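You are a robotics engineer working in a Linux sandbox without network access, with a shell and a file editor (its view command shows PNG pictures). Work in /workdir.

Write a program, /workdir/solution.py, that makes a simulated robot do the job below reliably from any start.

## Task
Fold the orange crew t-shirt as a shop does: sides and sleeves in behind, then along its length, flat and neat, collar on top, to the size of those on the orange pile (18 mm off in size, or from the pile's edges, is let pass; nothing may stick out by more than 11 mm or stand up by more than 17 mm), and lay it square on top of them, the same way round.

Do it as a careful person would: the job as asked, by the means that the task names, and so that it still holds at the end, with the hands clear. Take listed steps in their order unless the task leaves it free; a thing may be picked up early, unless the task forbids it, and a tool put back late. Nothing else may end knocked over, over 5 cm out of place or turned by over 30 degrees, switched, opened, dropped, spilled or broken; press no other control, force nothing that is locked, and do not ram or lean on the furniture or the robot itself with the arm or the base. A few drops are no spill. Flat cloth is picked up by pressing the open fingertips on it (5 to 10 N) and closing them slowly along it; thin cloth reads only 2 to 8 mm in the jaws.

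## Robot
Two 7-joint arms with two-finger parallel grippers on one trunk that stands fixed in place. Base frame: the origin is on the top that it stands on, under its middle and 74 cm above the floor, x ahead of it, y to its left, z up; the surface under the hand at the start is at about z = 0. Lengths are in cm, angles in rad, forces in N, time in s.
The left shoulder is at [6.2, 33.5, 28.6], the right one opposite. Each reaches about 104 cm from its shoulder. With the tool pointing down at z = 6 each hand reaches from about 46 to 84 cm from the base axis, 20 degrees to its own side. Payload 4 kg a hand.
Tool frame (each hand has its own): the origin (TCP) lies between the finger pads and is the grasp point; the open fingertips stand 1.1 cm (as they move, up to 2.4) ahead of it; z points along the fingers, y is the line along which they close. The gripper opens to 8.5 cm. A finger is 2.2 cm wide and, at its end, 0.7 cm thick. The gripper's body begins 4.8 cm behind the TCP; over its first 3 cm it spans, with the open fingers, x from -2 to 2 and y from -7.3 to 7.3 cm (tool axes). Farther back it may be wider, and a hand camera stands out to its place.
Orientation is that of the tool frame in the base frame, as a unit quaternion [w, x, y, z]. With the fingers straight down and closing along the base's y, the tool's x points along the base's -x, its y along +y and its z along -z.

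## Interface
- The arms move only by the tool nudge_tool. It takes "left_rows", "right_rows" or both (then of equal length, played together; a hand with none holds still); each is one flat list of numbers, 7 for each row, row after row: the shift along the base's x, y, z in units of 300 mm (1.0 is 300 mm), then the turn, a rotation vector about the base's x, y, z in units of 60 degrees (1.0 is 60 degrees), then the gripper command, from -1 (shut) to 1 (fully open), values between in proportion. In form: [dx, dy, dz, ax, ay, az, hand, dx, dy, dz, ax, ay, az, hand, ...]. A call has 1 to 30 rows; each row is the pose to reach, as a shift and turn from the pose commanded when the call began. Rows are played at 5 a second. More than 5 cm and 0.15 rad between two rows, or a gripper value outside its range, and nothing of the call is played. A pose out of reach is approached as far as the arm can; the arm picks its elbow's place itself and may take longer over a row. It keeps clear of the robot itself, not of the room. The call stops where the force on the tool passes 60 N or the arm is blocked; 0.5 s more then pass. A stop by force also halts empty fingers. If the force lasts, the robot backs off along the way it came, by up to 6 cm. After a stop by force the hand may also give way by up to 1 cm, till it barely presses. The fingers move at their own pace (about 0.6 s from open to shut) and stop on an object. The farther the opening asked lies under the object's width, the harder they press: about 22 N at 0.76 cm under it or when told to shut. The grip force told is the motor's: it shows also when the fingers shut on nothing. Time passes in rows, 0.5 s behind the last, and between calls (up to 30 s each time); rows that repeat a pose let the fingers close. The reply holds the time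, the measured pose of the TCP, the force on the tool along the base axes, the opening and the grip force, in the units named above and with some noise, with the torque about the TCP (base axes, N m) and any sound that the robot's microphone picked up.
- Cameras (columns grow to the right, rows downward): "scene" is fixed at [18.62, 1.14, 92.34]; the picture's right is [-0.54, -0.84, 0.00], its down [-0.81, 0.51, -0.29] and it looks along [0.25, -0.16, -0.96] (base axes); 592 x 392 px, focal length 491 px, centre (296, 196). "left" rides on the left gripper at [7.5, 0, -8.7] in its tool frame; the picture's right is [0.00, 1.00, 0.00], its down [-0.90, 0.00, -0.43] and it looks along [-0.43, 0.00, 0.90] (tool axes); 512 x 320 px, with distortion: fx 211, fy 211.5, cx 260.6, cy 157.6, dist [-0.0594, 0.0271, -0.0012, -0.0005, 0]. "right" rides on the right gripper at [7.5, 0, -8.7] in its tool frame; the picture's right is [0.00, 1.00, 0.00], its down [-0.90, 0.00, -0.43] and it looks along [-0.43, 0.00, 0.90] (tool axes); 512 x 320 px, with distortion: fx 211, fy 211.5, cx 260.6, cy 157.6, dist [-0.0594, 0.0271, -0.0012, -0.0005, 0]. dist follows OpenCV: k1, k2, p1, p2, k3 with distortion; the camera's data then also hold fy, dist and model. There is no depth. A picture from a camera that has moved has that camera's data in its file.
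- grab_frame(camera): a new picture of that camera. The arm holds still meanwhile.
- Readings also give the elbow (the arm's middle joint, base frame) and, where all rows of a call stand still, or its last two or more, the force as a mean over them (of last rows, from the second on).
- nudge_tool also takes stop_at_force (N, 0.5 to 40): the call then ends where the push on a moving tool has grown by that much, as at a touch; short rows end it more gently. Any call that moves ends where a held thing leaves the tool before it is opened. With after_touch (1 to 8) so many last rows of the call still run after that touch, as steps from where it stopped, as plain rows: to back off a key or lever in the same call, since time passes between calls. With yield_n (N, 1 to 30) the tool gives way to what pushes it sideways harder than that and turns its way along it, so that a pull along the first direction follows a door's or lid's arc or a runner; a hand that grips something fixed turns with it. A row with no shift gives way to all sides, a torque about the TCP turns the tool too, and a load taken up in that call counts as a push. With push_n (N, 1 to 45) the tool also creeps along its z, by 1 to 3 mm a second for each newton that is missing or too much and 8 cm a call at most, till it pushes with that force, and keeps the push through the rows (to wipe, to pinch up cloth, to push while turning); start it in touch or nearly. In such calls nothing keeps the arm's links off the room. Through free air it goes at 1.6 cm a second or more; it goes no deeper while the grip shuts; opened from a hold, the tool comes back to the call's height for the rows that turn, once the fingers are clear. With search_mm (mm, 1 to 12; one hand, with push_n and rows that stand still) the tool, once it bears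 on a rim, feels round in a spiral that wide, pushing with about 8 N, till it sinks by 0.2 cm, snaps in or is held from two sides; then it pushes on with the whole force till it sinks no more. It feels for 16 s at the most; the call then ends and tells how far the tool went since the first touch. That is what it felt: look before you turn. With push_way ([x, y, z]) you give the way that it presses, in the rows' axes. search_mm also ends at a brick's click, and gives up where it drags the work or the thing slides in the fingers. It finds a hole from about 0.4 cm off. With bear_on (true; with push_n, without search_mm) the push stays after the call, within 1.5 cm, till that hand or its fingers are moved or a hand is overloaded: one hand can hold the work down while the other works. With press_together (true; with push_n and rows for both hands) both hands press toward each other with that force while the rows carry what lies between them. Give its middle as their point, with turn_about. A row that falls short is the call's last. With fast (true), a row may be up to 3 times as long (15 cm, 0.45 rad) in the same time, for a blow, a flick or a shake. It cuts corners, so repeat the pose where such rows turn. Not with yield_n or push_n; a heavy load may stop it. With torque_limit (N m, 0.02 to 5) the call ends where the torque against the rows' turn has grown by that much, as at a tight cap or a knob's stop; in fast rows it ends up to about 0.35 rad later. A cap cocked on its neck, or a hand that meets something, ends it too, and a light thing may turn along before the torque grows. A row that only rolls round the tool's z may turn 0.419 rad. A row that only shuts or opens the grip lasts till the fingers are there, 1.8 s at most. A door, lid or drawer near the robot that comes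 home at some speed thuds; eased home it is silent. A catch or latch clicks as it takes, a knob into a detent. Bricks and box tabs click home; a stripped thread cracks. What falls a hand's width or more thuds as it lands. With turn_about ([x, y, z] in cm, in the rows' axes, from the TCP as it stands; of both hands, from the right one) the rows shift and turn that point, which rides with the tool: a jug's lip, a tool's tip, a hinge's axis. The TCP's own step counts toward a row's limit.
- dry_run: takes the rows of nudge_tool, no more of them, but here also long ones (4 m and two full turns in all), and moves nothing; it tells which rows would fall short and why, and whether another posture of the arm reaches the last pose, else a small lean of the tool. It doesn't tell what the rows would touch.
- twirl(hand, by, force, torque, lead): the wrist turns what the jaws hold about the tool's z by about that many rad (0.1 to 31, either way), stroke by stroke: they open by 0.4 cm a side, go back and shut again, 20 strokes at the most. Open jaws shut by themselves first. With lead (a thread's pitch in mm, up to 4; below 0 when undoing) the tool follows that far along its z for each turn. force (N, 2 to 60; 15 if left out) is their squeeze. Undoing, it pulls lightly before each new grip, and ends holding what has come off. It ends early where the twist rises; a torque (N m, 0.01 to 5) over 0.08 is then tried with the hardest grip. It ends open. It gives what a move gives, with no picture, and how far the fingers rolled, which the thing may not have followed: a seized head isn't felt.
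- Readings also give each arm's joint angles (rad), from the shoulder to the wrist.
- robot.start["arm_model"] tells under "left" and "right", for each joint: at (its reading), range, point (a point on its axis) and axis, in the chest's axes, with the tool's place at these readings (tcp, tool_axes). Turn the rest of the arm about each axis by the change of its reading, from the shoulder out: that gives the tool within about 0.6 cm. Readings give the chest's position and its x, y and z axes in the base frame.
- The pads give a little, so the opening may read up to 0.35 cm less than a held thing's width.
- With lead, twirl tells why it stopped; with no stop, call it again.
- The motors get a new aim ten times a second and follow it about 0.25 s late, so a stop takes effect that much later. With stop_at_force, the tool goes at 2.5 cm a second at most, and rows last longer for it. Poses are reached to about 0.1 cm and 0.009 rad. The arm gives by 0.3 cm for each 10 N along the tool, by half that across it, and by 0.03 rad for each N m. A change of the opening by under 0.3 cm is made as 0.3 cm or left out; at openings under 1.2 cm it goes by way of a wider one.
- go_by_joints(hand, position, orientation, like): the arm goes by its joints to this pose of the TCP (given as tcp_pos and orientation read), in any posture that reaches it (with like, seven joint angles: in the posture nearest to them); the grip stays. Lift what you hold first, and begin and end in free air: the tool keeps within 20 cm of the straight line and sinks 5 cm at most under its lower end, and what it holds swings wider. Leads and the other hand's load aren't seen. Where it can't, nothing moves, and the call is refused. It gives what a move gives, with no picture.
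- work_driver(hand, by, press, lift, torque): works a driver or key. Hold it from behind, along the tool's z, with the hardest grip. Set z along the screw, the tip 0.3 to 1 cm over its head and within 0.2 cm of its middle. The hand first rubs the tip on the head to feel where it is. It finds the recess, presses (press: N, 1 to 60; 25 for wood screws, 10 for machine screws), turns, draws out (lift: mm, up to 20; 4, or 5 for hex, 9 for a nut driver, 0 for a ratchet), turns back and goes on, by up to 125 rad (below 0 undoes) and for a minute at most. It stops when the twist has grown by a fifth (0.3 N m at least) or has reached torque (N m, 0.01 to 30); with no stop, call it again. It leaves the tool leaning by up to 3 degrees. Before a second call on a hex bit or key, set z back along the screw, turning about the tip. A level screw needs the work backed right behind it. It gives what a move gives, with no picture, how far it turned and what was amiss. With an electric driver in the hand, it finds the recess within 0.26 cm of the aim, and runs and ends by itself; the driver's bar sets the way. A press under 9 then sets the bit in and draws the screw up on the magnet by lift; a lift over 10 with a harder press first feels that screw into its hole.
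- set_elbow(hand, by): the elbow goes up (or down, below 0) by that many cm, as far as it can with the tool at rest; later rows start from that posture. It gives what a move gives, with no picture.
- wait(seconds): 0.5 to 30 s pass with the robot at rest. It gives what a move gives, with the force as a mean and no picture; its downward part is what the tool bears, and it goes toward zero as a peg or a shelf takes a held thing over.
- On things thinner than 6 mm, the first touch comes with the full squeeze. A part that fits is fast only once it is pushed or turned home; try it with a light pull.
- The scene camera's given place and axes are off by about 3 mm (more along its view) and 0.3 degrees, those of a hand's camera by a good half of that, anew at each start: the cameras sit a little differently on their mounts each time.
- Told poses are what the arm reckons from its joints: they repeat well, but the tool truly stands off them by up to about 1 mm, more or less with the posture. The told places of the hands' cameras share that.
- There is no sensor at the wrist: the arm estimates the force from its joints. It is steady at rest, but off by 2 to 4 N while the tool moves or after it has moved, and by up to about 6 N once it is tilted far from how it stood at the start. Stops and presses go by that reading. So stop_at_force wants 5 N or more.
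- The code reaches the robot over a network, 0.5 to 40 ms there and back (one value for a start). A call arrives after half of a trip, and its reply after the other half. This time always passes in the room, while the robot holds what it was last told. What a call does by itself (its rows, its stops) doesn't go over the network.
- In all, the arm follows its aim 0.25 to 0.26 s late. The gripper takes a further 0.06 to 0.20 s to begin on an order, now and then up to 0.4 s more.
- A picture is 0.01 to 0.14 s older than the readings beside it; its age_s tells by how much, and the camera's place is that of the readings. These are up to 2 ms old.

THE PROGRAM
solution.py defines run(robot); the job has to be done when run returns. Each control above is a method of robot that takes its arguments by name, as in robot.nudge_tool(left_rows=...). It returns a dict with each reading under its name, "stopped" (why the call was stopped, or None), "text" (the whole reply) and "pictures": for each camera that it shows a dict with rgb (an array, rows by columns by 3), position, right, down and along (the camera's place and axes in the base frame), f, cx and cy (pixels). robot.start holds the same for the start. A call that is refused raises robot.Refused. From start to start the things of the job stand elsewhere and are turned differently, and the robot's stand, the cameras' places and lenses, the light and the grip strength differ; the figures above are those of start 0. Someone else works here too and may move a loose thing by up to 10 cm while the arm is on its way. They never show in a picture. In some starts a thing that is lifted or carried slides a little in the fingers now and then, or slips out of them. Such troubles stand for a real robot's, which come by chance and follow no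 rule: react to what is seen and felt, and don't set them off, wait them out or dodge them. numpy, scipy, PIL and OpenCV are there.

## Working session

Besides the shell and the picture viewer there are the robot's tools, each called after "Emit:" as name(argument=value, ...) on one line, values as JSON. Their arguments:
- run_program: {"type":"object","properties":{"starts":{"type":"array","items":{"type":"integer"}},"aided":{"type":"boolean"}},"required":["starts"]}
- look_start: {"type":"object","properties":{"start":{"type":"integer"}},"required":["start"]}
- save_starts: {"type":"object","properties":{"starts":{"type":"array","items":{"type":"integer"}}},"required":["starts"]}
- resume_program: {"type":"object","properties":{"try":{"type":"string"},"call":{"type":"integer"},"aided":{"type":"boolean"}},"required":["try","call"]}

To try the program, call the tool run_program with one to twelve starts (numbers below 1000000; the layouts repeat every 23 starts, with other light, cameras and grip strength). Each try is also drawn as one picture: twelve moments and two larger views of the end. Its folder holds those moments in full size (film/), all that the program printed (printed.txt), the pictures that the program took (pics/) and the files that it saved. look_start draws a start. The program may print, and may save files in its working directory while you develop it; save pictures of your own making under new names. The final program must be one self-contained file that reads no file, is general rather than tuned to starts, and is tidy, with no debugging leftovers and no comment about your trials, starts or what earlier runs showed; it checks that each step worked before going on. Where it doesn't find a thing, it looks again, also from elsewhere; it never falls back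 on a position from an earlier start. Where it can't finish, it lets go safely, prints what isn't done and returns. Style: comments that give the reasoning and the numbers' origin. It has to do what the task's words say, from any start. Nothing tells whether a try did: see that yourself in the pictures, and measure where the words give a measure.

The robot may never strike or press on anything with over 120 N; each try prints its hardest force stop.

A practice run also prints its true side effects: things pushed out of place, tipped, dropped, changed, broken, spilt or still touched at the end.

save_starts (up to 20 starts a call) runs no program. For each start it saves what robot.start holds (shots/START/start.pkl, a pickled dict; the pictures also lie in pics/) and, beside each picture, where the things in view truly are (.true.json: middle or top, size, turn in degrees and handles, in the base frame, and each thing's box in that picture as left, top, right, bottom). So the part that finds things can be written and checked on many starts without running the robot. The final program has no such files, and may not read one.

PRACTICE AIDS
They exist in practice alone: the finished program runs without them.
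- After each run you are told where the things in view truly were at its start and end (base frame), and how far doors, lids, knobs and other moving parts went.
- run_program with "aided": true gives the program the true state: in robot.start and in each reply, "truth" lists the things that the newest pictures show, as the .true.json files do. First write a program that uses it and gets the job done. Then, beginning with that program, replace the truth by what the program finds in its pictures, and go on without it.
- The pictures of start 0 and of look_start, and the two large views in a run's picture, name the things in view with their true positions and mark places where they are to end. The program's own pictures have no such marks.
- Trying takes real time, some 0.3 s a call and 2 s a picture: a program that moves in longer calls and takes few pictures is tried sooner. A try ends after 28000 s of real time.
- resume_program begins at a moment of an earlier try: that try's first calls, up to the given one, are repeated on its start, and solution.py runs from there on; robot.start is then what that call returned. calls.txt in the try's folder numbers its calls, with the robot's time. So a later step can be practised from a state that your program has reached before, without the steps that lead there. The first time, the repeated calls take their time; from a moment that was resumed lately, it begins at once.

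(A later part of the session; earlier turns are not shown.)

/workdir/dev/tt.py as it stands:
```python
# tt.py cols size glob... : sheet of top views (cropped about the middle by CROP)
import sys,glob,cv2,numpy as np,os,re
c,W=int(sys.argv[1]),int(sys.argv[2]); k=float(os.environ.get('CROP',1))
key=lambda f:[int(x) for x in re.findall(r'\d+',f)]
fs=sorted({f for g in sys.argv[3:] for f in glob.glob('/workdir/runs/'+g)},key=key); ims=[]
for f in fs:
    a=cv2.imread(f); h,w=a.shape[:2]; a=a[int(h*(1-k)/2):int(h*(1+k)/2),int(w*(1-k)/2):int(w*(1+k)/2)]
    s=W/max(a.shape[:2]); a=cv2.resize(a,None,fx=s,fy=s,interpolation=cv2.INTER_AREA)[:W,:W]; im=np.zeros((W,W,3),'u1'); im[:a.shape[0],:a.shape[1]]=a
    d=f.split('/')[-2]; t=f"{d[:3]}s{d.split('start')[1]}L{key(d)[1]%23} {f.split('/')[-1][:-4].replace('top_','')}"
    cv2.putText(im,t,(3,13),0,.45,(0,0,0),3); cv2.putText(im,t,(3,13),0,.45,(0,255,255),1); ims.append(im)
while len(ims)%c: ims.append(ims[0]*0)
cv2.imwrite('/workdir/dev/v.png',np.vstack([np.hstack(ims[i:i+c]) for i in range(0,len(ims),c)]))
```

Emit:
resume_program(try="063_start60", call=156, aided=true)

```text
start 60: the program ran to its end; ended at 404 s after 42 calls; force stops 0; side effects: none; picture: runs/064_start60/film.png
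truly, at the start (base frame, cm): orange crew t-shirt middle [39.8, 39.5, 3.0], its own corners (two of the hem, then the upper outer ends) [[47.7, 38.4, 0.2], [40.6, 42.5, 0.5], [40.0, 48.2, 0.1], [46.3, 31.3, 0.1]], the middle of its top edge [29.7, 40.8, 0.9], 18% lying open; folded orange t-shirt middle [35.8, 67.7, 3.1], turned 107.0 degrees; folded orange t-shirt middle [34.8, 66.4, 1.0], turned 105.0 degrees
truly, at the end (base frame, cm): orange crew t-shirt middle [38.7, 60.5, 4.1], its own corners (two of the hem, then the upper outer ends) [[42.2, 43.6, 1.5], [31.7, 48.7, 1.8], [35.9, 59.8, 5.0], [38.1, 49.4, 1.4]], the middle of its top edge [25.4, 63.0, 4.3], 35% lying open; folded orange t-shirt middle [35.7, 68.1, 3.1], turned 107.0 degrees; folded orange t-shirt middle [34.8, 66.4, 1.0], turned 105.0 degrees
```

Emit:
resume_program(try="063_start60", call=156, aided=true)

```text
start 60: the program ran to its end; ended at 383 s after 34 calls; force stops 0; side effects: none; picture: runs/065_start60/film.png
truly, at the start (base frame, cm): orange crew t-shirt middle [39.8, 39.5, 3.0], its own corners (two of the hem, then the upper outer ends) [[47.7, 38.4, 0.2], [40.6, 42.5, 0.5], [40.0, 48.2, 0.1], [46.3, 31.3, 0.1]], the middle of its top edge [29.7, 40.8, 0.9], 18% lying open; folded orange t-shirt middle [35.8, 67.7, 3.1], turned 107.0 degrees; folded orange t-shirt middle [34.8, 66.4, 1.0], turned 105.0 degrees
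truly, at the end (base frame, cm): orange crew t-shirt middle [36.6, 60.4, 4.6], its own corners (two of the hem, then the upper outer ends) [[38.6, 44.1, 0.4], [31.1, 54.4, 2.1], [34.5, 59.4, 4.3], [33.8, 53.5, 2.7]], the middle of its top edge [23.2, 66.3, 4.0], 29% lying open; folded orange t-shirt middle [35.1, 69.2, 3.1], turned 110.0 degrees; folded orange t-shirt middle [34.6, 67.2, 1.0], turned 106.0 degrees
```

```bash
cd /workdir && sed -n '154,158p' runs/063_start60/calls.txt; cat runs/06[45]_start60/log.txt | grep -v go_by | cut -c1-330; python3 dev/tt.py 4 480 '06[45]_start60/top_*[ef].png'
```

```text
154 326.0 s nudge_tool
155 328.2 s go_by_joints
156 328.2 s grab_frame
157 330.7 s go_by_joints
158 332.4 s nudge_tool
variant ['e']
#2 pic[0] left  [[35.5, 34.3, 0.5], [32.9, 43.2, 0.6], [44.0, 34.8, 1.1], [38.0, 39.2, 1.6]] [31.3, 40.9, 0.2] 0.28 3.5
SEE p area 502 print 57 unseen 0.0 centre [44.1 41.3]
PACKET [44.1 41. ] 17.2 [25.1 22.2] 0.92 3.5
#4 pic[1] left  [[35.5, 34.3, 0.5], [32.9, 43.2, 0.6], [44.0, 34.8, 1.1], [38.0, 39.2, 1.6]] [31.3, 40.9, 0.2] 0.28 3.5
#7 pic[2] left  [[35.5, 34.3, 0.5], [32.9, 43.2, 0.6], [44.0, 34.8, 1.1], [38.0, 39.2, 1.6]] [31.3, 40.9, 0.2] 0.28 3.5
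#10 pic[3] left  [[35.5, 34.3, 0.5], [32.9, 43.2, 0.6], [44.0, 34.8, 1.1], [38.0, 39.2, 1.6]] [31.3, 40.9, 0.2] 0.28 3.5
NOTE pull 0.022320312793397745 [0.36093494 8.3763744 ]
#12 nudge  t=355.3 real=4 l:[41.4, 51.2, 2.7] F[-1.1, -0.5, 8.6] o5.08 
#13 nudge  t=356.8 real=8 l:[42.1, 49.3, 3.1] F[-1.1, 4.3, 9.4] o0.27 
#14 nudge  t=361.7 real=19 l:[33.6, 76.3, 7.2] F[0.7, 0.0, -0.6] o0.27 
#15 nudge  t=363.0 real=5 l:[32.9, 78.5, 6.9] F[0.5, -0.2, -0.5] o5.0 
#16 nudge  t=363.7 real=2 l:[32.4, 80.1, 8.2] F[-0.5, 0.7, -2.1] o5.0 
#17 nudge  t=364.6 real=2 l:[32.3, 80.1, 17.6] F[-0.9, 0.2, -1.7] o8.53 
#19 pic[4] left  [[42.2, 43.6, 1.5], [31.7, 48.7, 1.8], [35.8, 59.8, 5.0], [38.1, 49.4, 1.4]] [25.3, 62.9, 4.3] 0.35 8.4
TOP [0.2 0.3] -1.7 [23. 21.] 0.81 true c [ 0.7 -7.7] 4.2 top 8.4 corners [[13.1, -11.1], [2.6, 9.3], [-10.3, 4.0], [1.7, -26.8]] own [[-0.9, -24.9], [-9.5, -17.0], [-2.3, -7.6], [-3.2, -18.2], [-11.4, -1.5]] [1.5, 1.8, 5.0, 1.4, 4.3] pile [35.7, 68.1, 3.1] 107.0
#21 pic[5] left  [[42.2, 43.6, 1.5], [31.7, 48.7, 1.8], [35.8, 59.8, 5.0], [38.1, 49.4, 1.4]] [25.3, 62.9, 4.3] 0.35 8.4
#23 pic[6] left  [[42.2, 43.6, 1.5], [31.7, 48.7, 1.8], [35.8, 59.8, 5.0], [38.1, 49.4, 1.4]] [25.3, 62.9, 4.3] 0.35 8.4
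#25 pic[7] left  [[42.2, 43.6, 1.5], [31.7, 48.7, 1.8], [35.8, 59.8, 5.0], [38.1, 49.4, 1.4]] [25.3, 62.9, 4.3] 0.35 8.4
#27 nudge  t=388.7 real=0 l:[42.9, 77.2, 11.8] F[0.0, 1.6, 0.3] o4.03 
#28 nudge  t=390.0 real=1 l:[42.8, 77.2, 7.1] F[0.7, 1.3, 0.5] o4.03 
#29 nudge  t=390.8 real=0 l:[42.8, 77.2, 11.9] F[0.8, 2.9, -1.7] o4.03 
#30 nudge  t=391.8 real=0 l:[44.8, 70.5, 11.8] F[-0.1, 2.2, -0.3] o4.03 
#31 nudge  t=393.1 real=2 l:[44.9, 70.5, 7.1] F[0.9, 0.8, 0.0] o4.03 
#32 nudge  t=393.8 real=2 l:[44.9, 70.5, 11.8] F[0.1, 0.7, -1.6] o4.03 
#33 nudge  t=394.6 real=1 l:[46.9, 63.8, 11.8] F[-0.3, 0.9, -0.6] o4.03 
#34 nudge  t=395.9 real=3 l:[46.9, 63.8, 7.2] F[-0.9, 1.2, 0.3] o4.03 
#35 nudge  t=396.8 real=3 l:[46.9, 63.8, 11.9] F[0.1, 2.3, 0.0] o4.03 
#36 nudge  t=398.1 real=1 l:[33.8, 74.4, 11.9] F[0.3, 1.4, -0.7] o4.03 
#37 nudge  t=399.4 real=3 l:[33.8, 74.5, 7.1] F[-0.4, 0.3, -0.6] o4.03 
#38 nudge  t=400.1 real=3 l:[33.7, 74.5, 11.9] F[0.1, 1.6, -0.3] o4.03 
#39 nudge  t=401.0 real=1 l:[33.7, 74.4, 17.9] F[0.7, 0.7, -0.7] o8.53 
#41 pic[8] left  [[42.2, 43.6, 1.5], [31.7, 48.7, 1.8], [35.9, 59.8, 5.0], [38.1, 49.4, 1.4]] [25.4, 63.0, 4.3] 0.35 8.2
TOP [0.3 0.3] -1.1 [23.1 21. ] 0.8 true c [ 0.7 -7.7] 4.1 top 8.2 corners [[13.2, -11.1], [2.9, 9.4], [-10.4, 4.1], [1.7, -26.8]] own [[-0.9, -24.9], [-9.5, -17.0], [-2.2, -7.6], [-3.2, -18.2], [-11.3, -1.5]] [1.5, 1.8, 5.0, 1.4, 4.3] pile [35.7, 68.1, 3.1] 107.0
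#42 wait  t=404.1 real=0 l:[30.3, 65.8, 32.0] F[-0.5, 1.9, -1.2] o8.53 r:[48.0, -33.0, 35.0] F[-0.1, 2.1, 0.5] o8.53 
END real 96 sim 404.1
variant ['f']
#2 pic[0] left  [[35.5, 34.3, 0.5], [32.9, 43.2, 0.6], [44.0, 34.8, 1.1], [38.0, 39.2, 1.6]] [31.3, 40.9, 0.2] 0.28 3.5
SEE p area 502 print 58 unseen 0.0 centre [44.1 41.3]
PACKET [44.1 41. ] 17.2 [25.1 22.2] 0.93 3.5
NOTE pull 0.010700993960428892 [0.14452678 8.37659385]
#4 nudge  t=333.3 real=5 l:[41.2, 51.1, 2.7] F[-2.1, -0.9, 9.8] o5.08 
#5 nudge  t=334.8 real=7 l:[41.9, 49.2, 3.1] F[-0.8, 4.2, 9.7] o0.27 
#6 nudge  t=339.4 real=20 l:[33.3, 76.2, 7.2] F[-0.2, 1.1, -1.0] o0.27 
#7 nudge  t=340.6 real=5 l:[32.7, 78.4, 6.9] F[0.1, 1.5, -1.3] o5.04 
#8 nudge  t=341.4 real=3 l:[32.2, 79.9, 8.2] F[0.4, 1.3, -2.4] o5.04 
#9 nudge  t=342.2 real=3 l:[32.1, 80.0, 17.6] F[0.2, 2.0, -0.6] o8.53 
#11 pic[1] left  [[38.6, 44.1, 0.4], [31.1, 54.4, 2.1], [34.5, 59.4, 4.3], [33.8, 53.5, 2.7]] [23.2, 66.3, 4.0] 0.29 10.1
TOP [-0.5  0.7] 15.0 [26. 24.] 0.85 true c [-1.4 -7.2] 4.6 top 10.1 corners [[4.6, -21.5], [1.7, 9.3], [-12.3, 4.1], [-1.1, -25.9]] own [[-4.2, -23.4], [-8.4, -11.3], [-3.7, -7.6], [-6.1, -13.0], [-12.5, 2.3]] [0.4, 2.1, 4.3, 2.7, 4.0] pile [35.1, 69.2, 3.1] 110.0
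#13 pic[2] left  [[38.6, 44.1, 0.4], [31.1, 54.4, 2.1], [34.5, 59.4, 4.3], [33.8, 53.5, 2.7]] [23.2, 66.3, 4.0] 0.29 10.1
#15 pic[3] left  [[38.6, 44.1, 0.4], [31.1, 54.4, 2.1], [34.5, 59.4, 4.3], [33.8, 53.5, 2.7]] [23.2, 66.3, 4.0] 0.29 10.1
#17 pic[4] left  [[38.6, 44.1, 0.4], [31.1, 54.4, 2.1], [34.5, 59.4, 4.3], [33.8, 53.5, 2.7]] [23.2, 66.3, 4.0] 0.29 10.1
#19 nudge  t=365.7 real=0 l:[42.8, 77.1, 11.8] F[0.4, 2.1, -0.3] o4.03 
#20 nudge  t=367.0 real=1 l:[42.8, 77.1, 7.2] F[-0.2, 1.6, 0.7] o4.03 
#21 nudge  t=367.8 real=1 l:[42.9, 77.2, 11.9] F[-1.1, 0.6, -0.9] o4.03 
#22 nudge  t=368.7 real=0 l:[44.8, 70.5, 11.9] F[0.9, 1.7, -0.9] o4.03 
#23 nudge  t=370.0 real=1 l:[44.9, 70.4, 7.1] F[-0.9, 1.9, -0.5] o4.03 
#24 nudge  t=370.7 real=0 l:[44.8, 70.4, 11.9] F[-1.0, 1.7, -0.9] o4.03 
#25 nudge  t=371.6 real=0 l:[47.0, 63.8, 11.8] F[0.1, 0.8, -0.7] o4.03 
#26 nudge  t=372.9 real=1 l:[47.0, 63.7, 7.1] F[-1.4, 1.0, -1.5] o4.03 
#27 nudge  t=373.6 real=0 l:[46.9, 63.7, 11.9] F[0.0, 0.8, 0.1] o4.03 
#28 nudge  t=375.7 real=1 l:[33.9, 74.4, 11.9] F[0.2, 3.3, 0.1] o4.03 
#29 nudge  t=377.7 real=5 l:[33.8, 74.4, 7.2] F[0.4, 1.0, -0.2] o4.07 
#30 nudge  t=378.6 real=3 l:[33.8, 74.4, 11.9] F[-0.1, 0.7, -1.2] o4.03 
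#31 nudge  t=379.5 real=2 l:[33.8, 74.4, 17.9] F[-0.6, 2.2, -0.3] o8.48 
#33 pic[5] left  [[38.6, 44.1, 0.4], [31.1, 54.4, 2.1], [34.5, 59.4, 4.3], [33.8, 53.5, 2.7]] [23.2, 66.3, 4.0] 0.29 10.1
TOP [-0.5  0.7] 15.0 [26. 24.] 0.85 true c [-1.4 -7.2] 4.6 top 10.1 corners [[4.6, -21.4], [1.7, 9.2], [-12.3, 4.1], [-1.1, -25.9]] own [[-4.2, -23.4], [-8.4, -11.3], [-3.7, -7.6], [-6.1, -13.0], [-12.5, 2.3]] [0.4, 2.1, 4.3, 2.7, 4.0] pile [35.1, 69.2, 3.1] 110.0
#34 wait  t=382.6 real=1 l:[30.4, 65.8, 32.0] F[0.0, 1.5, -0.4] o8.48 r:[48.0, -33.0, 35.0] F[0.1, 2.5, 0.0] o8.53 
END real 81 sim 382.6
```

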